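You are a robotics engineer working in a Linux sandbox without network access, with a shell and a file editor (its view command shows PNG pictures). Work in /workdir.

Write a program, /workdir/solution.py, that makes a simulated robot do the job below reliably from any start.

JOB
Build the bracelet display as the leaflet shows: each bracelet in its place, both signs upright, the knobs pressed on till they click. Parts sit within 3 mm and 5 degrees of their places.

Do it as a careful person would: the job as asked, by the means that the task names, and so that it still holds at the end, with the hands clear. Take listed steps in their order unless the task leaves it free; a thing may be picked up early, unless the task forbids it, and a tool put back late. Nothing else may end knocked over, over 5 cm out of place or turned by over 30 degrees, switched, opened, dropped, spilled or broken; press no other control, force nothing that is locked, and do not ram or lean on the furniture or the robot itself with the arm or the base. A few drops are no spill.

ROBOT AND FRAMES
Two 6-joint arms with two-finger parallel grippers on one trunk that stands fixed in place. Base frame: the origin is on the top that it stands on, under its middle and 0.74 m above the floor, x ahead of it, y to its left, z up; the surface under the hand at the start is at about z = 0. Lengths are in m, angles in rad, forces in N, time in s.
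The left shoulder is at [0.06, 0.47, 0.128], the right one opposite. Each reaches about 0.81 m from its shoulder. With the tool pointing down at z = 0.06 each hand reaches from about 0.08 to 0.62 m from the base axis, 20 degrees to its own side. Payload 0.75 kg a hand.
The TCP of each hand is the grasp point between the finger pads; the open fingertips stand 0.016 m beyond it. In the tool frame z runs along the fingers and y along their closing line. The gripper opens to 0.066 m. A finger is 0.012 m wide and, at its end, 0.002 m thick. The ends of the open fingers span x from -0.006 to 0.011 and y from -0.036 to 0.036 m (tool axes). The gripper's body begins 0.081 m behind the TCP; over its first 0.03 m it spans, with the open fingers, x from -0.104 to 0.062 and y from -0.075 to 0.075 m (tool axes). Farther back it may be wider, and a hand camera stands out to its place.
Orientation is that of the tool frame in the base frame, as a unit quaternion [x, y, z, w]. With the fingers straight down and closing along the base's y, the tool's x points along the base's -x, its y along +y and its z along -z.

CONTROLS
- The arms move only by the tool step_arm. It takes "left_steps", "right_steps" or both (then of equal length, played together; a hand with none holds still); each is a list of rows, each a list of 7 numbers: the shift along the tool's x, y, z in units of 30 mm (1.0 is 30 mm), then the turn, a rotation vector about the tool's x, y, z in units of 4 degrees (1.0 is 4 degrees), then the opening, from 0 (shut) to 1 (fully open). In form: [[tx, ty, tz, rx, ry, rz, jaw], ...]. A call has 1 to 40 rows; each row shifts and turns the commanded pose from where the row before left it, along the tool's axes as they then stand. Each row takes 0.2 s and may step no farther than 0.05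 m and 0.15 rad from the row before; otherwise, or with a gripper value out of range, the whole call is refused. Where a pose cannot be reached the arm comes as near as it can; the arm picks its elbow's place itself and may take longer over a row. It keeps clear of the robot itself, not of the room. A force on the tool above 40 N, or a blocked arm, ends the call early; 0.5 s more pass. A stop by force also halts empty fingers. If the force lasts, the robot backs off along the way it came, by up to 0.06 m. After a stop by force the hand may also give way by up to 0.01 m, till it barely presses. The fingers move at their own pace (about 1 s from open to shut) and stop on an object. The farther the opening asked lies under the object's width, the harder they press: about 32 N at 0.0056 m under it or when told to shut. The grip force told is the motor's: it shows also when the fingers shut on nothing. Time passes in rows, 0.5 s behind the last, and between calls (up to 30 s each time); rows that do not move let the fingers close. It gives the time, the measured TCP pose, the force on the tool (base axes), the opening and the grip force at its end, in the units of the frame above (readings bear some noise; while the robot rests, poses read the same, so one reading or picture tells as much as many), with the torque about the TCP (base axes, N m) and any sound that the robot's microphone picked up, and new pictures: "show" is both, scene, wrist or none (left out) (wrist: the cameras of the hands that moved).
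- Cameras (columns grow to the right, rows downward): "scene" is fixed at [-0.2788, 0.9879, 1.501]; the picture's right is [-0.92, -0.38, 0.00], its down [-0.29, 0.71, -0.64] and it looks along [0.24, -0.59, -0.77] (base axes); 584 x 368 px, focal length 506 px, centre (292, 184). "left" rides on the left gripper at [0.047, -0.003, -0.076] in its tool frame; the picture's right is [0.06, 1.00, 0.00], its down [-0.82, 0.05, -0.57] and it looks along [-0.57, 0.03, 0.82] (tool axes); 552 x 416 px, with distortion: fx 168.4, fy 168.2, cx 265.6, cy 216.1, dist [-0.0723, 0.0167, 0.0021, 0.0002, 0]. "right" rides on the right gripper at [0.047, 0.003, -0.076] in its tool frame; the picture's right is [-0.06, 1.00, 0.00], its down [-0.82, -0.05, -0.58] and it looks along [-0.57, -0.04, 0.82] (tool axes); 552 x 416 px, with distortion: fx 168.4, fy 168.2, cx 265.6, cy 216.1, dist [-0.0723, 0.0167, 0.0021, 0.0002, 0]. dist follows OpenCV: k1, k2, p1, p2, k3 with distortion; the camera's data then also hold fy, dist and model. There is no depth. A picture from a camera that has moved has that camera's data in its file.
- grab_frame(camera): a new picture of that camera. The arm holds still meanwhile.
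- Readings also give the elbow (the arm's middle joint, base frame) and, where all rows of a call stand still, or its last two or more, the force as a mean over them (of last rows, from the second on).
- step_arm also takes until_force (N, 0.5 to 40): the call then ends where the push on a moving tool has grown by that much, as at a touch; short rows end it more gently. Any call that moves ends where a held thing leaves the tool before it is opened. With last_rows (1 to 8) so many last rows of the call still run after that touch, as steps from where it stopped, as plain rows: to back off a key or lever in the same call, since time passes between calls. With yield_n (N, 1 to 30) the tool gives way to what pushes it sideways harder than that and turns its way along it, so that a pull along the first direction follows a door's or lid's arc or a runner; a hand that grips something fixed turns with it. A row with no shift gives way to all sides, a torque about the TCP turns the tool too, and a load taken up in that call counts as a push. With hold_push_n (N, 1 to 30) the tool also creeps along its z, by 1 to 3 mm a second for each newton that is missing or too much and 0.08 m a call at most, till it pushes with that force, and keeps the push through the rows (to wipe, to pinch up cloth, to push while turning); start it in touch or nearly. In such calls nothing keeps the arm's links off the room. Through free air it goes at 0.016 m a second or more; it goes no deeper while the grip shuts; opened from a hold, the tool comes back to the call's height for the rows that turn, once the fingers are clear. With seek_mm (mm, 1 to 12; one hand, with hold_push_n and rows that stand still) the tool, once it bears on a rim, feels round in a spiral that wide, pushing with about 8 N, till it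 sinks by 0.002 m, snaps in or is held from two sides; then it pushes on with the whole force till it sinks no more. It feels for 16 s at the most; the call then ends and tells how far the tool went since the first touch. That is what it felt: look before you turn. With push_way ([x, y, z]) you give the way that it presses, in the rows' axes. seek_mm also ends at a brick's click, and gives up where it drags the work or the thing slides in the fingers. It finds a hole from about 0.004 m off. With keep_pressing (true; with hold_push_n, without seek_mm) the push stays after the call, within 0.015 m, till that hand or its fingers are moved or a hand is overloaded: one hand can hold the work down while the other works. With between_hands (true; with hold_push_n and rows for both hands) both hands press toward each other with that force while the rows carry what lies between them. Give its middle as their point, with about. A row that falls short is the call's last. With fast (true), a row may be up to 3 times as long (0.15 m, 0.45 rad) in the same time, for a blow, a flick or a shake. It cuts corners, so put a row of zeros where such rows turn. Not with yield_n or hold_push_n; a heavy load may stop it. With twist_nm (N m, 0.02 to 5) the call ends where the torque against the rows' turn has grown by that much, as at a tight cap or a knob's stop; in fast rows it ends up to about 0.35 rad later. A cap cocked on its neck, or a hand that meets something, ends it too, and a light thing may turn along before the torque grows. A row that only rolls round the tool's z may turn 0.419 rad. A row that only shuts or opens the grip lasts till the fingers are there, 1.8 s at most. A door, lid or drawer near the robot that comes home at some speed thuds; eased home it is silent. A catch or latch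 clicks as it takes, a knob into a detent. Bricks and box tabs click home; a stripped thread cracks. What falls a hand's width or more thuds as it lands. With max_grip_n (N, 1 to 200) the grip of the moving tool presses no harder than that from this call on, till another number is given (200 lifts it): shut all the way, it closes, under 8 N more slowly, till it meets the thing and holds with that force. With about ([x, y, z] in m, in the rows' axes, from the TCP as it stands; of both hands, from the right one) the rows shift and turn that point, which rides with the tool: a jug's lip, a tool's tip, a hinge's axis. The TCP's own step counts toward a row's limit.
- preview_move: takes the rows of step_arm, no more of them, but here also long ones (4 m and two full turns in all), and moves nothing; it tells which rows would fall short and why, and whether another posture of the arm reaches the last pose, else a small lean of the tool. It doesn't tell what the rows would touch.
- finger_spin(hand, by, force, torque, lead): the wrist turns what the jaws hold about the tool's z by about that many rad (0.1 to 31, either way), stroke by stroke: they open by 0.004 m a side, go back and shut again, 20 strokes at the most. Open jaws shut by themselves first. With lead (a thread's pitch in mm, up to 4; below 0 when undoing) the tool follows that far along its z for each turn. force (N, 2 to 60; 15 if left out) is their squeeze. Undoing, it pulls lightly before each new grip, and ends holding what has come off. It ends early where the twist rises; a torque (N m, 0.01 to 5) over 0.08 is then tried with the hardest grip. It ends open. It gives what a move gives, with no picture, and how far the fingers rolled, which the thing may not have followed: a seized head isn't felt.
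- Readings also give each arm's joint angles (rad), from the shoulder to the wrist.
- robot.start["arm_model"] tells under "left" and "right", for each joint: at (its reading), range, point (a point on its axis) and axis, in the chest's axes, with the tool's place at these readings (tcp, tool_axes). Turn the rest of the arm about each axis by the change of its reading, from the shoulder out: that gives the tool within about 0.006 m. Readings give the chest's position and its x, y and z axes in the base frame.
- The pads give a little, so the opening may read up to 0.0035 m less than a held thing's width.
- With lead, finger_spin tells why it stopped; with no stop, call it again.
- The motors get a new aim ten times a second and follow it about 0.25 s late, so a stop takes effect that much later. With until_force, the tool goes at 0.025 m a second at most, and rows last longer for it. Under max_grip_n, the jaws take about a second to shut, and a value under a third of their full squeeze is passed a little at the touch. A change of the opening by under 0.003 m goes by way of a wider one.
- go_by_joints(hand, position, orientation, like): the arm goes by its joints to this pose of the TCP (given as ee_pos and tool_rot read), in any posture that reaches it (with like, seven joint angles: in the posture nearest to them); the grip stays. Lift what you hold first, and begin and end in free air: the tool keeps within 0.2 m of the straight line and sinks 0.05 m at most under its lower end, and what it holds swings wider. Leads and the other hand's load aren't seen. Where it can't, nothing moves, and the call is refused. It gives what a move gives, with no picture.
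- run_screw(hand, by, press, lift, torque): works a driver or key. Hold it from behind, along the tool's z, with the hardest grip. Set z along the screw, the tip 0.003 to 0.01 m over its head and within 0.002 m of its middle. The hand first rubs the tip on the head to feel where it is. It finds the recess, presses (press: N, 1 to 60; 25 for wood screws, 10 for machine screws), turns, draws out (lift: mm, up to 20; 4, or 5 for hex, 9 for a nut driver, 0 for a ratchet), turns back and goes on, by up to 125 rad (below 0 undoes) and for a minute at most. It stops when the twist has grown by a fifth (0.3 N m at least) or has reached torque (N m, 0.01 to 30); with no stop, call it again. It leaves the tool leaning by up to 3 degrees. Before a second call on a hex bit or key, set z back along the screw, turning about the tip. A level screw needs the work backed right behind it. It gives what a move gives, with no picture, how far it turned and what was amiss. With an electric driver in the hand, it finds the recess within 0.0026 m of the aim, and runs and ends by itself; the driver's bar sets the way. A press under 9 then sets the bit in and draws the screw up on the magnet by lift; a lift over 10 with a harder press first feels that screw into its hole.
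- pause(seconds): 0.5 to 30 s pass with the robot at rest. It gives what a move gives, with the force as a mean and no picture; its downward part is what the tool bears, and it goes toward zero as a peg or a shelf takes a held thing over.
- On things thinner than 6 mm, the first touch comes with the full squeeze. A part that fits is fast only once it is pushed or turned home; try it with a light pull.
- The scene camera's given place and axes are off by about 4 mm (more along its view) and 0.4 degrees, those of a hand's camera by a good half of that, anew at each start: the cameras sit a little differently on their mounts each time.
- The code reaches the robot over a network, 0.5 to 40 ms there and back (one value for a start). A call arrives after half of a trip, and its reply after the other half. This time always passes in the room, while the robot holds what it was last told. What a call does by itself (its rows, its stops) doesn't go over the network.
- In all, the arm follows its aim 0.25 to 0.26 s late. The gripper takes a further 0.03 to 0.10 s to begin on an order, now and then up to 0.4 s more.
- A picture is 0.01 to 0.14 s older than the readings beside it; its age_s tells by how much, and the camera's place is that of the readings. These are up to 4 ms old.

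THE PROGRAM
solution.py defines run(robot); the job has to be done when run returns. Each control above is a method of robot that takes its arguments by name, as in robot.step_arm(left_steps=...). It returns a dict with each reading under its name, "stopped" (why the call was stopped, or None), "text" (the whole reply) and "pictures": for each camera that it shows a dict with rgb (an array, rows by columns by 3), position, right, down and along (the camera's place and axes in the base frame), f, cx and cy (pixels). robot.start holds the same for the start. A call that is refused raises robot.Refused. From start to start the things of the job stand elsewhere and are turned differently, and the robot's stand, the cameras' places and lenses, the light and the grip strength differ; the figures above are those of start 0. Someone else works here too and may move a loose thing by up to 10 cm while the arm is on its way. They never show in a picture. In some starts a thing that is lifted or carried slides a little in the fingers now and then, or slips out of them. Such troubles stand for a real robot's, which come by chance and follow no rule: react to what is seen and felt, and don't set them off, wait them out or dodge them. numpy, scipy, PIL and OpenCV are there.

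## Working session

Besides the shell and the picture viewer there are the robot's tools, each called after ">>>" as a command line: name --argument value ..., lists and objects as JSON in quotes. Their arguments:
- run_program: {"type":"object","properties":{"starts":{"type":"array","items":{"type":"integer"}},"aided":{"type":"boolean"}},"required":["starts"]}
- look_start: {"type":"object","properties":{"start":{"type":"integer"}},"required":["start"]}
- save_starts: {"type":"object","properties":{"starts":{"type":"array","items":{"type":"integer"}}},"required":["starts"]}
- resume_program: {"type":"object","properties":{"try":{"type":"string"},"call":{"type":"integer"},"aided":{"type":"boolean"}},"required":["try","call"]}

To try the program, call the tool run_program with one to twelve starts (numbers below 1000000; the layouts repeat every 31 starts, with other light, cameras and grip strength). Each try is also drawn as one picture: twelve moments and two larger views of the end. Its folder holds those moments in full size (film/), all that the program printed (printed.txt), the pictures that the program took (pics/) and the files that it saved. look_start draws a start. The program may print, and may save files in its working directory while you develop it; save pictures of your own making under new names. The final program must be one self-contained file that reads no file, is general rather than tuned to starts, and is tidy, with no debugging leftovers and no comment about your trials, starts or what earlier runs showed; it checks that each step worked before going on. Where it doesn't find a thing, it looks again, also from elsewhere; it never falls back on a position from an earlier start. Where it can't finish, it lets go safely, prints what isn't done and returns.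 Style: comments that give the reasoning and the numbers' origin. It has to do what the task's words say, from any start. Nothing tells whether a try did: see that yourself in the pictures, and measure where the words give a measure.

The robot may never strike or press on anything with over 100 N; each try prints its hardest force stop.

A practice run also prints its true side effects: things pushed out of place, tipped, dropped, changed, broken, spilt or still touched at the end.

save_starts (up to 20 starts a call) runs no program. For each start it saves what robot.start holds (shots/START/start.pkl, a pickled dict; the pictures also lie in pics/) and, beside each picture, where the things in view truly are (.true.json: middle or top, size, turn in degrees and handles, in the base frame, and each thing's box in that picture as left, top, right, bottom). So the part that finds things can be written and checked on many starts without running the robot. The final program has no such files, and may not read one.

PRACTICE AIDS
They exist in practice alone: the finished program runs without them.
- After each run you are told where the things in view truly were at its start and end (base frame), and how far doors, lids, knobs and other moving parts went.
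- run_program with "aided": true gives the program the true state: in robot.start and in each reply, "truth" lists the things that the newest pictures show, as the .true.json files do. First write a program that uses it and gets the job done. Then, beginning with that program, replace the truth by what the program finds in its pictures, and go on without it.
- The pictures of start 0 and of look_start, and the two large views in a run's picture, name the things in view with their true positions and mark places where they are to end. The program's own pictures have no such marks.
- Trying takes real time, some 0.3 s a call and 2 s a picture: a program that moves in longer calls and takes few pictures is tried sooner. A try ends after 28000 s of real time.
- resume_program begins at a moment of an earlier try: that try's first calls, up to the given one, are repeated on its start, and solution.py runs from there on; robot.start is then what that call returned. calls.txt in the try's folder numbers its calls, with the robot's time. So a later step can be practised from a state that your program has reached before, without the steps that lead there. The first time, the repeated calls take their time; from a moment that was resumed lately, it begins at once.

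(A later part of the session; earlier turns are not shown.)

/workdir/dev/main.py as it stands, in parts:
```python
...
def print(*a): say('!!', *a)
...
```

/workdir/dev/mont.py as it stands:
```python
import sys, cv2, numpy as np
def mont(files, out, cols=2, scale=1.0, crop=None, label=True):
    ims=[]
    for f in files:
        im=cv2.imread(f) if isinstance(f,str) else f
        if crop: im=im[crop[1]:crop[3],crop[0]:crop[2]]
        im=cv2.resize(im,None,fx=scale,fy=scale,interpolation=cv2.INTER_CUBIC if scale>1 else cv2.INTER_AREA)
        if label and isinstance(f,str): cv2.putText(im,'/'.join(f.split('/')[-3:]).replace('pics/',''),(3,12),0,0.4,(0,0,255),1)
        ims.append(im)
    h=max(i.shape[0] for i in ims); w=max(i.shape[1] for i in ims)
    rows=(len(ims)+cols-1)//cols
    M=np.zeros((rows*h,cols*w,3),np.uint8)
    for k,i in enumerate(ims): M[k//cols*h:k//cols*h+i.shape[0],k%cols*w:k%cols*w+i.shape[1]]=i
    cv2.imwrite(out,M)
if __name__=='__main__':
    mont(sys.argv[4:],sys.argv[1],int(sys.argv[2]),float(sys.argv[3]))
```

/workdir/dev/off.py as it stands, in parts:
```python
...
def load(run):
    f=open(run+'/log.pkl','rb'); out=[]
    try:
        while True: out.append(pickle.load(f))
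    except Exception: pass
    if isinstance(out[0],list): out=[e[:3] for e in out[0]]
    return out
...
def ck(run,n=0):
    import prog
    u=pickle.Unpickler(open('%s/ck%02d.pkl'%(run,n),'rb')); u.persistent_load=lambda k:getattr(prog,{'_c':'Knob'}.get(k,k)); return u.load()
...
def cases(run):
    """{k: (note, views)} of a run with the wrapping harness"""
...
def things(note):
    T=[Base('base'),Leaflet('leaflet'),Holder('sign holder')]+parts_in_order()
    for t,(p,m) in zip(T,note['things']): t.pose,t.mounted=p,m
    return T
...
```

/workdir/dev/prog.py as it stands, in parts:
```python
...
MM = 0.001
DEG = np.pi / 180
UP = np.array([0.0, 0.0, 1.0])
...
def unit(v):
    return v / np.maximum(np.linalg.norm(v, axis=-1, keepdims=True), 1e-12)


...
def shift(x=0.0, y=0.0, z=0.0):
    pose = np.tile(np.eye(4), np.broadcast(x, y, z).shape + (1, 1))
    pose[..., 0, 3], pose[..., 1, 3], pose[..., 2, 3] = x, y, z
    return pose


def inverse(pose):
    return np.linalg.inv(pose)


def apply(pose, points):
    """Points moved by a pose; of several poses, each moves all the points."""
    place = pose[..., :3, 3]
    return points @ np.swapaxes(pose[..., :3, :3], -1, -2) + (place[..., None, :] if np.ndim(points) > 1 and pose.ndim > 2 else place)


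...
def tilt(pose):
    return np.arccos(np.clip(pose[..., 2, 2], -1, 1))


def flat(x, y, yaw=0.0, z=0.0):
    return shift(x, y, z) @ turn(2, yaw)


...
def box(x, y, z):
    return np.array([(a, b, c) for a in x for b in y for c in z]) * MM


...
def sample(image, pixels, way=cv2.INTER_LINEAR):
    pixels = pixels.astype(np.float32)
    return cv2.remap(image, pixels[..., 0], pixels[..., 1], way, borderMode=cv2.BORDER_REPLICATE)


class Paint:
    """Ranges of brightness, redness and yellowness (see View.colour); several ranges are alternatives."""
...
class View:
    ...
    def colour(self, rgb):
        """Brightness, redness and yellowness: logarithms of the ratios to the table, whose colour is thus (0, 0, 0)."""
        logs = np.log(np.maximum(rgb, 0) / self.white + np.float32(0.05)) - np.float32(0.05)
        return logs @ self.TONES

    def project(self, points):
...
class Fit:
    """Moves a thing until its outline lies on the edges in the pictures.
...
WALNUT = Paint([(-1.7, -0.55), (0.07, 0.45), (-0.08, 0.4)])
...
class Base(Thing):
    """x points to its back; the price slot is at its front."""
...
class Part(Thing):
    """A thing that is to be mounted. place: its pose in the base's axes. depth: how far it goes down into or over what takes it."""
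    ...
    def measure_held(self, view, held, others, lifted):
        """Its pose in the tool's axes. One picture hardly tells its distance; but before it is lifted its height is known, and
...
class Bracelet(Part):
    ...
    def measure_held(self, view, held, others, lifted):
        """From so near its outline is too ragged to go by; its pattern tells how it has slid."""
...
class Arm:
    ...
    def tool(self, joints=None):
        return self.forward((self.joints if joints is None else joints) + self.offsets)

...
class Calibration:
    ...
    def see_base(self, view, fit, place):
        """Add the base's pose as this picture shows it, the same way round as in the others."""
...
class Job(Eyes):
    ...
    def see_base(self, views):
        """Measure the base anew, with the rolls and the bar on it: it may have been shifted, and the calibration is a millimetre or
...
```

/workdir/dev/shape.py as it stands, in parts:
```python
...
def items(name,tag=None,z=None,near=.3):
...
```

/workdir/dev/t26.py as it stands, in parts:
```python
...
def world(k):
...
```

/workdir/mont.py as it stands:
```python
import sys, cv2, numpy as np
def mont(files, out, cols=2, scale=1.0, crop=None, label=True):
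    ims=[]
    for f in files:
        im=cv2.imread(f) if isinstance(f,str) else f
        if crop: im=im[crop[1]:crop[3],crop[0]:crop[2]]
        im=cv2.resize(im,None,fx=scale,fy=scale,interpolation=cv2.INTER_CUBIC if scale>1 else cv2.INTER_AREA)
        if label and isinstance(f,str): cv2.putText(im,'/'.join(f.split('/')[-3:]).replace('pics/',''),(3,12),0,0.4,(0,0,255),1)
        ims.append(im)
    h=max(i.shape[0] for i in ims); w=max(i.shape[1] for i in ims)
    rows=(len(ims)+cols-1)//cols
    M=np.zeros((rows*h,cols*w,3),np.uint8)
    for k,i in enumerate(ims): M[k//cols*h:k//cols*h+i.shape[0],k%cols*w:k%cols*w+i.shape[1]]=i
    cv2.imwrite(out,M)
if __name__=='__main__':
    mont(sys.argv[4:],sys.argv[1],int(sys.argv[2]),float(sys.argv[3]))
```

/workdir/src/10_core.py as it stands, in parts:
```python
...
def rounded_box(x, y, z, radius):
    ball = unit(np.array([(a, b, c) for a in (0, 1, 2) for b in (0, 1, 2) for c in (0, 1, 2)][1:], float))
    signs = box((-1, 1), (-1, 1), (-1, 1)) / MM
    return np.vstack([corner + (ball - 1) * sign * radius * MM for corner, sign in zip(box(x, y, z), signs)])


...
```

View /workdir/tmp/a.png

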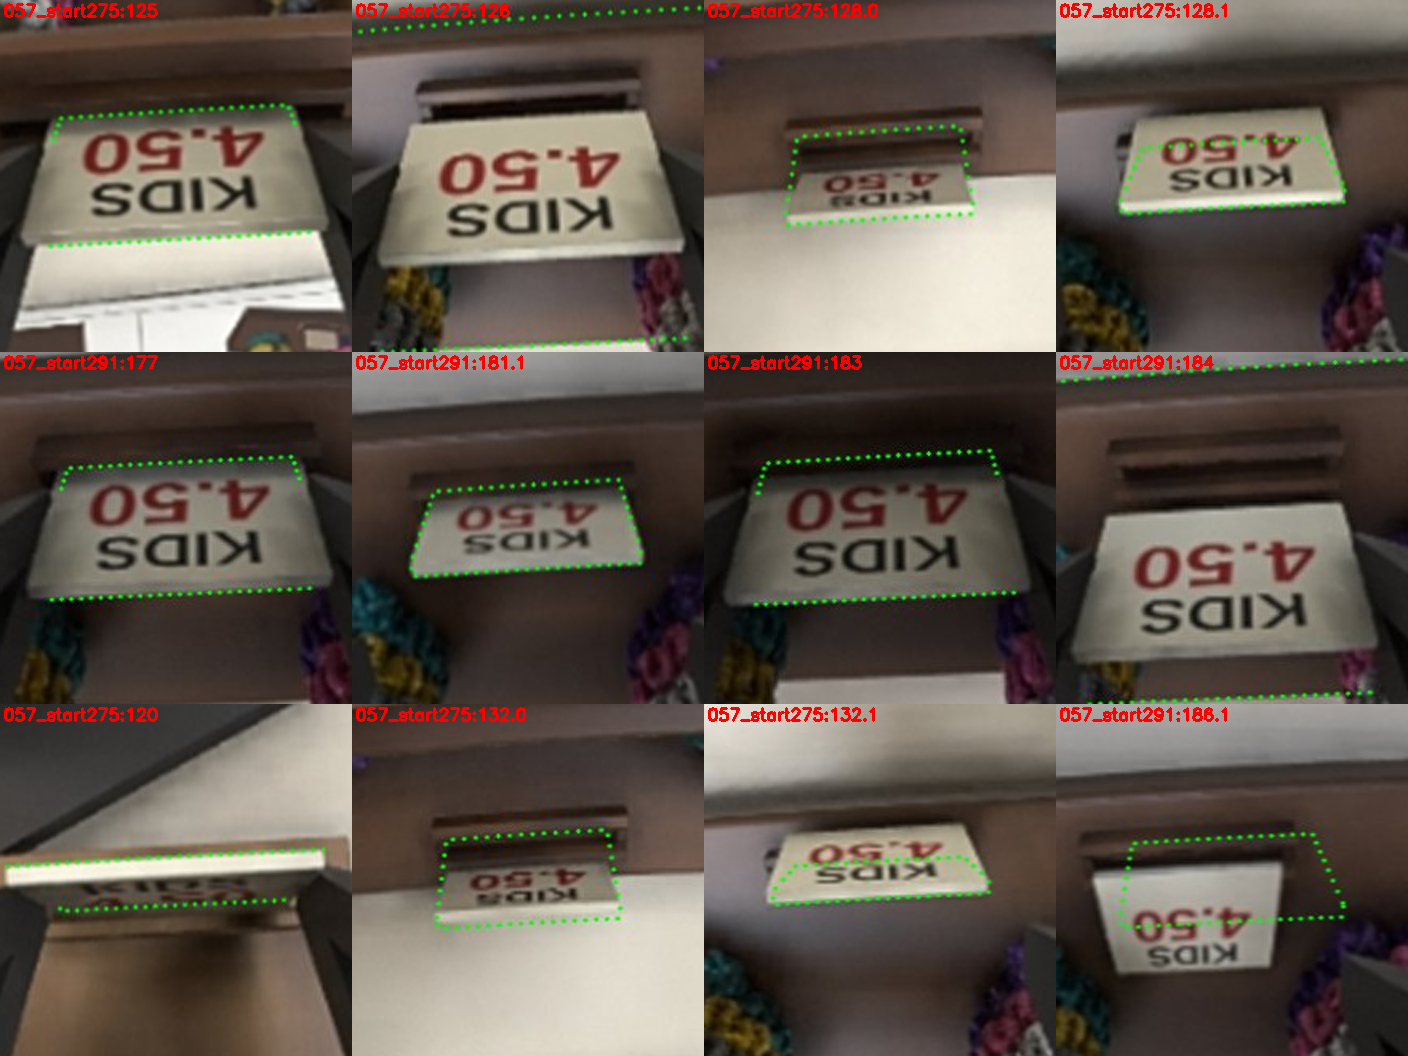

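```bash
cd /workdir; cat > dev/t167.py <<'E'
from off import *
import copy
for run in sys.argv[1:]:
    C=cases(run); ks=sorted(C); out=[]
    for k in ks:
        n,V=C[k]
        if n['what']!='held' or 'sign' not in n['thing']: continue
        T=things(n); part=[t for t in T if t.name==n['thing']][0]
        nxt=C.get(k+1); after=nxt[1][0] if nxt and nxt[0]['what']=='base' and nxt[0]['n']==1 and nxt[1][0].opening<V[0].opening+.002 else None
        for v in (V[0],after):
            if v: v.arm.robot=v.arm.reply=None; v.covers={}; v.truth=[x for x in v.truth or [] if x['name'] in(part.name,'display base')]
        out.append((run,k,n,V[0],after))
    pickle.dump(out,open('tmp/hd_%s.pkl'%run.split('/')[-1],'wb'))
E
time (ls -d runs/057_* runs/056_* | xargs -P2 -n1 python3 dev/t167.py); cat > dev/t168.py <<'E'
from off import *
import copy
for f in sys.argv[1:]:
  for run,k,n,v,after in pickle.load(open(f,'rb')):
    if after is None: continue
    T=things(n); part=[t for t in T if t.name==n['thing']][0]; held=n['held']; L,H=part.size/MM
    upper=copy.copy(part); upper.faces=[([box((-L/2,L/2),(-1.5,1.5),(9.5,H))],part.paint)]
    var=[held,Part.measure_held(part,v,held,[],False),Part.measure_held(upper,v,held,[],False)]
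    eye=apply(inverse(v.tool@held@part.middle),v.pose[:3,3]); ang=np.arctan2(abs(eye[1]),eye[2])/DEG
    ref=max((Fit(part,after.tool@h,[after],[.5*MM,3*MM,2*MM,.08,.02,.02],10,after.tool@h@shift(z=.02)) for h in var),key=lambda f:f.support)
    R=inverse(after.tool)@ref.pose
    print(run[5:8],run[-3:],k,part.name[:2],'edge' if v.opening>.02 else 'pinch','holder' if part.pose[2,3]<.015 else 'base','%.0f'%ang,'%.2f'%ref.support,*['%.1f %.1f %.1f'%(d[1,3]*1e3,d[2,3]*1e3,d[2,1]/DEG) for d in [inverse(R)@h for h in var]],flush=True)
E
ls tmp/hd_*.pkl | xargs -P2 -n6 python3 dev/t168.py > tmp/t168.txt; python3 - <<'E'
import numpy as np
np.set_printoptions(precision=1,suppress=True,linewidth=200)
R=[l.split() for l in open('/workdir/tmp/t168.txt')]
for g in('edge','pinch'):
 for w in('holder','base'):
  for lo,hi in((0,12),(12,25),(25,90)):
    G=[r for r in R if r[4]==g and r[5]==w and lo<=float(r[6])<hi]
    if not G: continue
    a=np.array([[float(x) for x in r[7:]] for r in G]); print(g,w,lo,hi,len(G),'sup %.2f'%np.median(a[:,0]))
    for i,nm in enumerate(('none','old','upper')): print('   ',nm,'foot y',np.percentile(abs(a[:,1+3*i]),[50,90,100]),'z',np.percentile(abs(a[:,2+3*i]),[50,90,100]),'lean',np.percentile(abs(a[:,3+3*i]),[50,90,100]))
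E
```

```text
edge holder 0 12 10 sup 0.98
    none foot y [0.3 0.6 0.9] z [0.6 0.9 1.4] lean [0.1 0.7 0.7]
    old foot y [2.2 3.1 3.2] z [0.6 0.9 1.3] lean [1.1 4.2 4.3]
    upper foot y [1.1 2.1 2.6] z [0.6 1.  1.3] lean [0.6 2.  3.6]
edge holder 12 25 6 sup 0.88
    none foot y [0.2 0.6 0.7] z [1.3 2.2 2.4] lean [0.2 4.4 4.6]
    old foot y [0.5 1.6 2.6] z [1.3 2.2 2.5] lean [2.  3.4 3.4]
    upper foot y [1.6 2.  2.1] z [1.4 2.2 2.4] lean [1.6 6.  6.1]
edge holder 25 90 3 sup 1.00
    none foot y [1.5 2.1 2.2] z [2.4 2.6 2.7] lean [0.4 2.9 3.5]
    old foot y [1.1 1.7 1.8] z [2.1 2.5 2.6] lean [0.5 2.6 3.1]
    upper foot y [0.9 2.7 3.2] z [2.2 2.4 2.5] lean [0.4 3.8 4.7]
edge base 0 12 10 sup 1.00
    none foot y [0.4 0.7 0.9] z [0.2 0.4 0.9] lean [0.2 0.9 0.9]
    old foot y [0.2 0.5 0.6] z [0.2 0.5 1. ] lean [0.4 0.8 1.2]
    upper foot y [0.2 1.  1.5] z [0.2 0.4 1. ] lean [0.2 1.4 2.2]
edge base 12 25 16 sup 0.86
    none foot y [0.5 1.3 1.5] z [0.9 1.4 1.7] lean [1.  2.7 5.5]
    old foot y [3.  3.6 4.4] z [0.9 1.4 1.6] lean [3.8 4.3 5.1]
    upper foot y [1.4 1.8 2.6] z [0.9 1.4 1.6] lean [1.8 2.6 6.8]
edge base 25 90 47 sup 1.00
    none foot y [0.6 2.3 4. ] z [1.1 3.  5.8] lean [0.9 4.8 6.6]
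    old foot y [1.4 3.7 4.7] z [1.  3.  6.9] lean [2.6 5.6 8.8]
    upper foot y [2.3 3.3 5. ] z [1.1 3.2 6. ] lean [2.7 6.7 9.2]
pinch holder 0 12 22 sup 0.92
    none foot y [0.5 2.5 3.5] z [0.3 1.1 1.5] lean [0.6 2.7 5.3]
    old foot y [0.4 2.4 3.6] z [0.2 0.9 1.5] lean [0.5 2.4 5.3]
    upper foot y [0.5 2.1 3.5] z [0.2 1.  1.5] lean [0.3 2.1 5.2]
pinch base 0 12 27 sup 0.91
    none foot y [0.3 1.5 2.2] z [0.5 1.8 2.1] lean [0.4 1.9 2.6]
    old foot y [0.2 1.3 2.1] z [0.6 1.7 2.1] lean [0.3 1.7 2.2]
    upper foot y [0.2 1.1 1.9] z [0.6 1.7 2.1] lean [0.4 1.5 2.1]
real	0m44.621s
user	1m14.546s
sys	0m8.425s
```

```bash
cd /workdir; sed -i 's/out.append((run,k,n,V\[0\],after))/out.append((run,k,n,V[0],after,nxt[0]["pose"] if after else None))/' dev/t167.py; ls -d runs/057_* runs/056_* | xargs -P2 -n1 python3 dev/t167.py; cat > dev/t169.py <<'E'
from off import *
for f in sys.argv[1:]:
  for run,k,n,v,after,base in pickle.load(open(f,'rb')):
    if after is None: continue
    T=things(n); part=[t for t in T if t.name==n['thing']][0]; held=n['held']; L,H=part.size/MM
    t=[x for x in after.truth if x['name']==part.name]; b=[x for x in after.truth if x['name']=='display base']
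    if not t or not b: continue
    t,b=t[0],b[0]; B=flat(b['centre'][0],b['centre'][1],(b['yaw']+90)*DEG); true=apply(inverse(B),np.array(t['centre']))
    var=[held,Part.measure_held(part,v,held,[],False),Part.measure_held(part,after,held,[],True)]
    eye=apply(inverse(v.tool@held@part.middle),v.pose[:3,3]); ang=np.arctan2(abs(eye[1]),eye[2])/DEG
    P=[inverse(base)@after.tool@h for h in var]
    print(run[5:8],run[-3:],k,part.name[:2],'edge' if v.opening>.02 else 'pinch','holder' if part.pose[2,3]<.015 else 'base','%.0f'%ang,t['tilt'],
          *['%.1f %.1f %.1f'%((apply(p,H/2*MM*UP)-true)[0]*1e3,(p[:3,3]-true)[0]*1e3,tilt(p)/DEG) for p in P],flush=True)
E
ls tmp/hd_*.pkl | xargs -P2 -n6 python3 dev/t169.py > tmp/t169.txt; python3 - <<'E'
import numpy as np
np.set_printoptions(precision=1,suppress=True,linewidth=200)
R=[l.split() for l in open('/workdir/tmp/t169.txt')]
for g in('edge','pinch'):
 for w in('holder','base'):
  for lo,hi in((0,12),(12,25),(25,90)):
    G=[r for r in R if r[4]==g and r[5]==w and lo<=float(r[6])<hi]
    if not G: continue
    a=np.array([[float(x) for x in r[7:]] for r in G]); up=a[:,0]<=1; print(g,w,lo,hi,len(G),'true tilt',np.percentile(a[:,0],[50,90,100]),'upright',up.sum())
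    for i,nm in enumerate(('none ','old  ','after')): print('   ',nm,'centre',np.percentile(abs(a[:,1+3*i]),[50,90,100]),'foot(upright)',np.percentile(abs(a[up,2+3*i]),[50,90,100]) if up.any() else '','tilt err',np.percentile(abs(a[:,3+3*i]-a[:,0]),[50,90,100]))
E
```

```text
edge holder 0 12 10 true tilt [1.  4.1 5. ] upright 6
    none  centre [0.6 1.1 1.4] foot(upright) [0.6 1.2 1.6] tilt err [0.2 0.7 0.8]
    old   centre [0.7 2.2 2.9] foot(upright) [0.6 2.6 3. ] tilt err [0.6 3.9 4.8]
    after centre [0.5 1.  1.1] foot(upright) [0.6 1.  1.1] tilt err [0.4 0.7 0.9]
edge holder 12 25 6 true tilt [1.  2.5 3. ] upright 4
    none  centre [0.2 0.5 0.5] foot(upright) [0.4 0.6 0.6] tilt err [0.5 0.5 0.5]
    old   centre [0.6 1.4 2. ] foot(upright) [0.5 0.7 0.8] tilt err [0.7 2.1 2.6]
    after centre [0.3 0.6 0.6] foot(upright) [0.4 0.6 0.7] tilt err [0.4 1.2 1.6]
edge holder 25 90 3 true tilt [0.  3.2 4. ] upright 2
    none  centre [2.2 2.4 2.5] foot(upright) [2.3 2.3 2.3] tilt err [0.8 2.7 3.2]
    old   centre [1.1 1.2 1.2] foot(upright) [1.1 1.2 1.2] tilt err [0.6 3.  3.6]
    after centre [1.8 2.1 2.2] foot(upright) [1.6 1.8 1.8] tilt err [1.3 1.5 1.6]
edge base 0 12 10 true tilt [0. 1. 1.] upright 10
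    none  centre [0.6 1.1 1.3] foot(upright) [0.5 1.1 1.4] tilt err [0.7 1.1 1.1]
    old   centre [0.5 0.8 1.1] foot(upright) [0.5 0.8 1.1] tilt err [0.4 0.9 0.9]
    after centre [0.5 0.8 1. ] foot(upright) [0.3 1.1 1.9] tilt err [0.6 1.9 7.4]
edge base 12 25 16 true tilt [4.  4.5 6. ] upright 5
    none  centre [0.3 1.1 1.5] foot(upright) [0.8 1.2 1.5] tilt err [0.6 1.4 2.4]
    old   centre [1.7 2.  2.4] foot(upright) [0.6 0.9 1. ] tilt err [3.4 4.2 5.8]
    after centre [0.4 1.  1.3] foot(upright) [0.5 1.1 1.2] tilt err [0.4 2.  3.5]
edge base 25 90 47 true tilt [1.  5.4 6. ] upright 24
    none  centre [0.8 3.2 5.3] foot(upright) [1.  3.6 4.8] tilt err [0.5 1.4 5.8]
    old   centre [1.  2.7 3.9] foot(upright) [0.9 2.7 3.8] tilt err [0.9 5.  5.8]
    after centre [0.7 3.2 5.2] foot(upright) [1.7 4.  6.2] tilt err [0.7 4.5 8.2]
pinch holder 0 12 22 true tilt [1. 1. 2.] upright 21
    none  centre [0.6 1.2 1.7] foot(upright) [0.5 1.3 1.4] tilt err [0.2 0.7 1.1]
    old   centre [0.6 1.1 1.8] foot(upright) [0.6 1.  1.7] tilt err [0.6 0.8 1.6]
    after centre [0.6 1.5 1.7] foot(upright) [0.6 1.5 1.9] tilt err [0.6 2.  2.7]
pinch base 0 12 27 true tilt [1. 1. 1.] upright 27
    none  centre [0.7 1.6 1.9] foot(upright) [0.7 1.4 2.2] tilt err [0.6 0.8 0.9]
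    old   centre [0.7 1.7 1.8] foot(upright) [0.7 1.6 1.7] tilt err [0.6 0.7 1. ]
    after centre [0.7 1.5 2. ] foot(upright) [0.6 1.4 2.3] tilt err [0.9 3.1 6.3]
```

```bash
cd /workdir; awk '$5=="edge" && ($9>1.6||$9<-1.6)' tmp/t169.txt | sort -k2,2 -k1,1 -k3,3n | while read r s k rest; do echo "$r $s $k $rest | $(grep -A1 "held#$k " runs/${r}_start$s/out.txt | tail -1) | $(grep -B1 "held#$k " runs/${r}_start$s/out.txt | head -1| cut -c1-36) $(grep -A2 "held#$k " runs/${r}_start$s/out.txt | tail -1)"; done; echo; awk '$5=="edge" && $7>25 && !($9>1.6||$9<-1.6){print $2}' tmp/t169.txt | sort | uniq -c | tr '\n' ' '
```

```text
056 275 98 pr edge base 26 1 -3.4 -3.7 0.8 -2.9 -2.9 0.0 -3.3 -3.4 0.2 |  base#99 0.80 [-3.2 -0.9 -2.4] |  base#97 0.90 [0.0 -0.1 -0.5]  feel 10 o9 9 o9 o6 2
056 275 119 pr edge base 26 2 -5.3 -5.4 0.5 -1.8 -1.8 0.3 -5.2 -8.1 8.2 |  base#120 0.81 [0.8 2.0 -2.5] |  base#118 0.74 [2.1 0.5 -1.8]  feel 6 6 o6 o3
057 286 155 pr edge base 40 4 -2.0 -3.5 4.2 -0.2 -0.3 0.3 -1.9 -3.3 4.1 |  base#156 0.96 [0.4 -0.4 -0.1] |  base#154 0.95 [0.0 0.1 -0.5]  feel 8 8 o8 o3
057 289 150 pr edge base 38 0 -2.9 -2.8 0.4 -3.9 -3.8 0.4 -3.4 -2.1 3.8 |  base#151 0.64 [1.4 -0.5 -1.8] |  base#149 0.67 [0.9 -0.1 -2.5]  feel 10 10 o10 o10 o10 o10 o10 o6 1
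056 291 112 pr edge holder 39 0 -2.5 -2.3 0.8 -1.2 -1.0 0.5 -2.2 -1.8 1.3 |  base#113 0.93 [-0.5 0.4 -0.4] |  last#111 0.78 [-0.8 -0.6 -0.4][0.0   feel 8 3
057 291 111 pr edge holder 39 4 -1.8 -1.6 0.8 -0.2 -0.2 0.4 -1.5 -2.4 2.7 |  base#112 0.95 [-0.5 -0.3 -1.1] |  last#110 0.86 [-1.1 -1.2 -0.2][-0.0  feel 7 6 o6 o2
056 306 147 pr edge base 27 1 -3.1 -3.4 1.2 -2.6 -2.7 1.0 -2.9 -3.9 3.1 |  base#148 0.74 [-2.0 -1.1 -1.6] |  base#146 0.72 [0.4 -0.2 -0.3]  feel 8 4
057 306 110 pr edge base 27 0 -2.5 -2.5 0.5 -1.5 -1.4 0.6 -2.2 -3.4 3.6 |  base#111 0.71 [-1.2 0.0 -2.4] |  base#109 0.73 [0.0 0.2 -1.4]  settle [0.9 0.9 -0.1]
057 306 121 pr edge base 27 0 -2.1 -2.2 0.5 -1.8 -1.7 0.6 -1.8 -4.0 6.4 |  base#122 0.70 [-0.3 0.3 -1.7] |  base#120 0.72 [0.3 0.1 -1.2]  feel 8 6 o6 o6 o6 o6 o6 o6 o6 o1
057 322 121 pr edge holder 38 0 -2.2 -2.3 0.6 -1.1 -1.2 0.6 -1.8 -1.3 1.6 |  base#122 0.86 [-0.3 -0.0 -0.6] |  last#120 0.72 [-0.2 -0.3 -0.3][-0.0  feel 8 5
056 337 112 pr edge base 39 6 -2.6 -4.4 5.0 -1.0 -1.1 0.5 -2.6 -4.6 5.9 |  base#113 0.64 [-2.8 -0.0 -1.6] |  base#111 0.89 [-0.1 0.0 0.1]  feel 6 6 o6 o6 o6 o6 o3
056 337 145 pr edge base 27 1 -4.9 -4.8 1.1 -1.2 -1.2 1.0 -4.8 -6.2 4.0 |  base#146 0.75 [-2.0 -0.5 -1.6] |  base#144 0.70 [4.6 1.1 -0.3]  feel 9 6 3
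057 337 105 pr edge base 27 2 -3.6 -3.2 1.3 -3.8 -3.7 0.8 -3.1 -1.9 3.6 |  base#106 0.72 [-1.7 -1.0 -1.8] |  base#104 0.87 [-0.2 -0.2 -0.2]  settle [-1.3 0.2 -0.4]
057 337 138 pr edge base 27 0 -4.4 -4.3 0.8 -2.7 -2.7 0.8 -4.3 -6.1 5.4 |  base#139 0.74 [-2.1 -0.9 -1.5] |  base#137 0.66 [2.5 0.6 -0.5]  feel 9 9 o9 o4
057 337 157 pr edge base 27 1 -1.8 -1.7 0.5 -1.5 -1.5 0.3 -2.0 -1.7 1.0 |  base#158 0.74 [0.6 0.2 -1.4] |  base#156 0.65 [0.2 0.3 -1.6]  feel 7 1
057 368 162 pr edge base 25 1 -2.0 -2.2 1.0 -1.3 -1.3 0.6 -1.5 -1.9 1.2 |  base#163 0.70 [-1.5 0.2 -0.9] |  base#161 0.74 [0.3 0.3 -0.6]  feel 7 5

      1 275       4 282       1 283       1 287       2 289       6 291       6 306       4 322       4 337       1 368 
```

```bash
cd /workdir; python3 - <<'E'
import cv2,glob,numpy as np
ims=[]
for r,k in(('057_start337',139),('057_start337',137),('057_start289',151),('057_start306',111)):
    im=cv2.imread(glob.glob('/workdir/runs/%s/o%03d_*.jpg'%(r,k))[0])[:700,100:1000]; im=cv2.resize(im,None,fx=.85,fy=.85,interpolation=cv2.INTER_AREA); cv2.putText(im,'%s:%d'%(r,k),(3,16),0,.6,(0,0,255),2); ims.append(im)
cv2.imwrite('/workdir/tmp/a.png',np.vstack([np.hstack(ims[:2]),np.hstack(ims[2:])]))
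E
```

```text
(no output)
```

View /workdir/tmp/a.png

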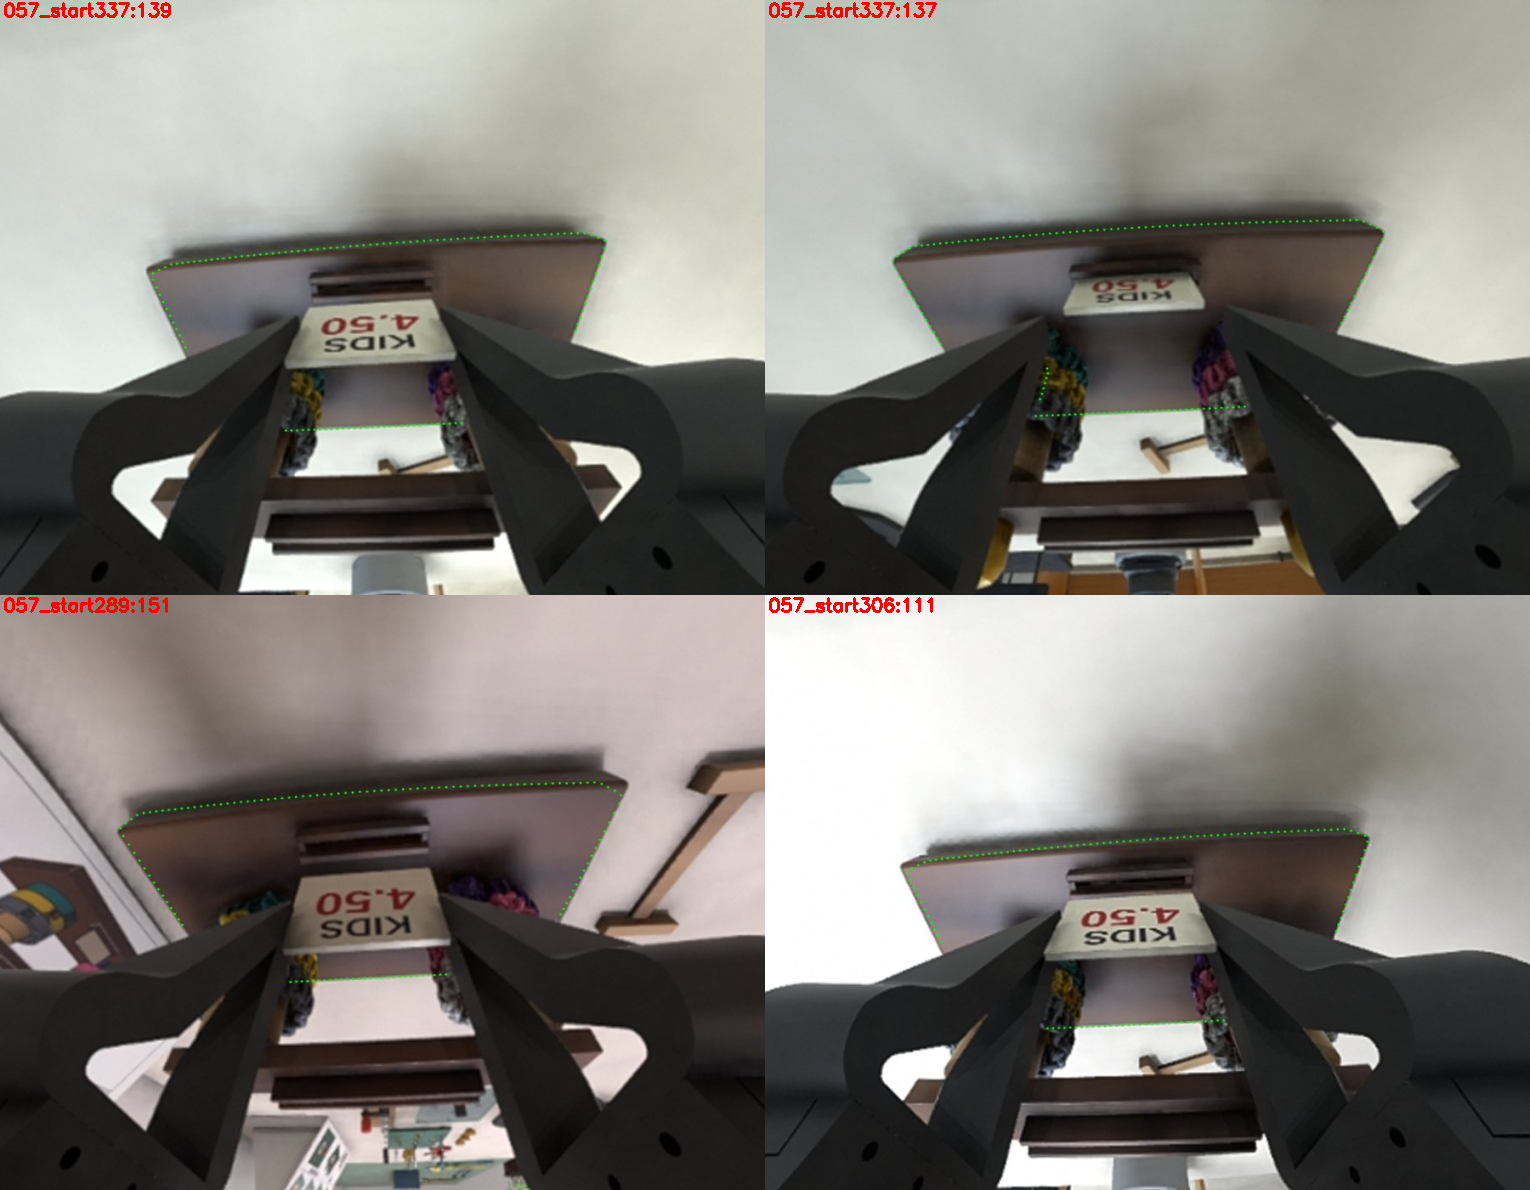

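```bash
cd /workdir; cat > dev/t170.py <<'E'
from off import *
for s,k in(('057_start337',138),('057_start289',150),('057_start306',110),('056_start275',119),('057_start291',111),('057_start368',162)):
    for run,kk,n,v,after,base in pickle.load(open('tmp/hd_%s.pkl'%s,'rb')):
        if kk!=k: continue
        for y in(-70,60):
            p=after.project(apply(base,np.array([[-60,y,10],[-50,y,10]])*MM)); d=unit(p[0]-p[1]); c=after.colour(sample(after.rgb,(p[0]+np.arange(-10,15,2)[:,None]*d)[None]))[0]
            print(s,y,' '.join('%.1f/%.0f/%.0f'%(a,b*100,e*100) for a,b,e in c))
E
python3 dev/t170.py
```

```text
057_start337 -70 -0.5/5/-6 -0.5/6/-4 -0.5/6/-4 -0.5/7/-1 -0.9/15/13 -1.2/17/22 -1.0/7/9 -1.1/2/4 -1.0/0/0 -0.9/-1/-2 -0.6/-3/-4 -0.4/-3/-5 -0.3/-3/-6
057_start337 60 -1.0/16/17 -1.0/17/16 -1.0/16/18 -1.2/17/21 -1.3/13/16 -1.1/8/10 -1.3/6/12 -1.3/5/12 -1.1/5/11 -1.0/5/9 -0.8/3/7 -0.7/3/6 -0.6/2/5
057_start289 -70 -0.8/19/18 -0.8/19/22 -1.0/21/26 -1.1/20/26 -1.0/11/13 -1.1/11/11 -1.2/9/9 -1.3/7/9 -1.2/6/8 -1.0/5/8 -0.9/2/7 -0.8/3/5 -0.6/1/3
057_start289 60 -0.2/5/-5 -0.2/6/-4 -0.3/4/-5 -0.4/7/-1 -0.8/20/15 -1.2/23/24 -0.9/8/11 -0.9/7/8 -1.0/9/8 -1.2/9/9 -1.2/5/9 -1.1/5/9 -0.9/3/6
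057_start306 -70 -0.3/5/-1 -0.3/5/-1 -0.3/7/-1 -0.3/7/2 -0.8/18/14 -1.1/20/21 -0.9/6/8 -1.0/4/4 -1.1/-0/3 -0.9/-1/-0 -0.6/-2/-3 -0.3/-2/-4 -0.1/-2/-4
057_start306 60 -1.3/19/22 -1.4/18/21 -1.4/14/19 -1.4/15/20 -1.4/13/17 -1.2/8/8 -1.4/8/8 -1.3/4/8 -1.4/3/9 -1.1/1/8 -1.0/2/6 -1.0/1/6 -0.9/2/6
056_start275 -70 -0.4/6/-4 -0.4/6/-3 -0.4/6/-2 -0.4/7/-1 -0.7/13/9 -1.1/21/23 -1.0/9/10 -1.0/6/6 -1.1/4/2 -1.0/0/-0 -0.7/-1/-3 -0.4/-2/-4 -0.2/-1/-4
056_start275 60 -1.2/21/22 -1.2/19/21 -1.2/19/22 -1.2/20/22 -1.3/21/22 -1.5/22/24 -1.2/11/12 -1.2/10/10 -1.4/8/12 -1.3/6/13 -1.1/7/11 -0.9/5/10 -0.9/4/8
057_start291 -70 -0.7/18/18 -0.6/16/13 -0.9/19/18 -1.0/17/17 -1.0/9/11 -1.1/7/9 -0.9/3/4 -0.3/-3/-4 -0.2/-2/-4 -0.2/-3/-4 -0.2/-2/-3 -0.1/-2/-4 -0.1/-3/-4
057_start291 60 -0.9/18/17 -0.9/14/12 -1.0/13/14 -1.1/10/12 -1.0/8/8 -1.1/7/7 -1.0/5/4 -0.3/-2/-4 -0.3/-3/-4 -0.3/-4/-4 -0.2/-4/-4 -0.2/-4/-4 -0.1/-3/-4
057_start368 -70 -0.5/7/-1 -0.5/8/-0 -0.5/10/3 -1.0/19/18 -1.1/18/21 -0.9/7/7 -1.1/5/6 -1.1/2/2 -0.8/-1/-0 -0.4/-0/-2 -0.2/-1/-4 -0.2/-2/-4 -0.1/-2/-3
057_start368 60 -1.3/22/26 -1.3/22/26 -1.4/22/24 -1.4/21/22 -1.4/20/22 -1.4/16/17 -1.1/7/7 -1.3/6/10 -1.3/4/13 -1.2/4/10 -1.1/4/10 -1.1/5/10 -1.0/6/11
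```

```bash
cd /workdir; grep -n "def rounded_box" -A8 src/10_core.py; cat > dev/t171.py <<'E'
from off import *
import copy
F0=list(Base.faces)
TOP=([rounded_box((-60,60),(-115,115),(float(sys.argv[1]),21.2),3.2)],WALNUT)
GAP=([box((-46.5,-42.5),(-26,26),(30.9,31))],Paint([(-3,-1.3),(-0.2,0.45),(-0.3,0.4)]))
VAR={'now':F0,'both':F0+[TOP],'top':[TOP]+F0[1:],'gap':F0+[GAP],'b+g':F0+[TOP,GAP]}
for f in sys.argv[2:]:
  Cs=pickle.load(open(f,'rb')); job=ck(Cs[0][0],11)
  for run,k,n,v,after,base in Cs:
    if after is None or v.opening<.02: continue
    t=[x for x in after.truth if x['name']==n['thing']]; b=[x for x in after.truth if x['name']=='display base']
    if not t or not b: continue
    t,b=t[0],b[0]; B=flat(b['centre'][0],b['centre'][1],(b['yaw']+90)*DEG); true=apply(inverse(B),np.array(t['centre'])); out=[]
    for name,faces in VAR.items():
        Base.faces=faces; T=things(n); job.base,job.parts=T[0],T[3:]; job.world.things=T; part=T[-2]; part.pose=after.tool@n['held']
        w=copy.copy(after); w.covers={}; sup=[]
        import prog; Fi=prog.Fit; prog.Fit=lambda *a,**k: sup.append(Fi(*a,**k)) or sup[-1]
        job.see_base([w]); prog.Fit=Fi
        e=(apply(inverse(job.base.pose)@after.tool@n['held'],20*MM*UP)-true)*1e3; out.append('%.1f %.1f %.2f'%(e[0],e[1],sup[0].support))
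    eye=apply(inverse(base),after.pose[:3,3])
    print(run[5:8],run[-3:],k,'%.0f'%(eye[0]*1e3),*out,flush=True)
E
cat > dev/t171s.py <<'E'
import numpy as np,sys
np.set_printoptions(precision=2,suppress=True,linewidth=200)
a=np.array([[float(x) for x in l.split()] for l in open('/workdir/tmp/t171.txt')])
for nm,m in(('camera beyond the front',a[:,3]<-64),('else',a[:,3]>=-64)):
    print(nm,m.sum())
    for i,v in enumerate(sys.argv[1:]): print('  %-5s'%v,'across',np.percentile(abs(a[m,4+3*i]),[50,90,100]),'mean %.1f'%a[m,4+3*i].mean(),'along',np.percentile(abs(a[m,5+3*i]),[50,90,100]),'support',np.percentile(a[m,6+3*i],[0,10,50]))
E
time (ls tmp/hd_*.pkl | xargs -P2 -n6 python3 dev/t171.py 14.8 > tmp/t171.txt); python3 dev/t171s.py now both top gap b+g
```

```text
113:def rounded_box(x, y, z, radius):
114-    ball = unit(np.array([(a, b, c) for a in (0, 1, 2) for b in (0, 1, 2) for c in (0, 1, 2)][1:], float))
115-    signs = box((-1, 1), (-1, 1), (-1, 1)) / MM
116-    return np.vstack([corner + (ball - 1) * sign * radius * MM for corner, sign in zip(box(x, y, z), signs)])
117-
118-
119-# One finger in tool axes (mm), y counted outwards from its tip; triangulated from hand-camera pictures.
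120-FINGER = [np.array(p) * MM for p in (
121-    [(-1, 0, 16), (8.5, 0, 16), (9.3, 3, 14), (-1, 3, 14), (20, 6, -38), (20, 26, -38), (-26, 7, -50), (-26, 27, -50)],
camera beyond the front 48
  now   across [0.8  3.19 5.3 ] mean -1.1 along [0.4  1.16 2.3 ] support [0.6  0.69 0.81]
  both  across [0.7  2.23 2.8 ] mean -0.7 along [0.4 0.9 1.4] support [0.69 0.74 0.81]
  top   across [1.65 5.63 7.2 ] mean 1.5 along [0.5  1.13 1.6 ] support [0.7  0.76 0.81]
  gap   across [1.05 2.96 4.4 ] mean -1.1 along [0.5 1.  2.7] support [0.55 0.62 0.74]
  b+g   across [0.95 2.7  3.1 ] mean -0.9 along [0.4 1.  1.4] support [0.65 0.67 0.77]
else 44
  now   across [0.4  1.24 1.5 ] mean -0.1 along [0.55 0.97 1.9 ] support [0.72 0.74 0.8 ]
  both  across [0.4  1.07 1.7 ] mean -0.1 along [0.6 1.2 1.8] support [0.74 0.79 0.85]
  top   across [0.4 1.1 1.5] mean -0.1 along [0.6  0.97 1.5 ] support [0.72 0.74 0.81]
  gap   across [0.4 1.2 1.9] mean -0.2 along [0.55 1.07 1.9 ] support [0.66 0.72 0.8 ]
  b+g   across [0.45 1.17 2.  ] mean -0.2 along [0.6 1.1 2. ] support [0.71 0.76 0.82]
real	0m34.014s
user	0m59.330s
sys	0m0.693s
```

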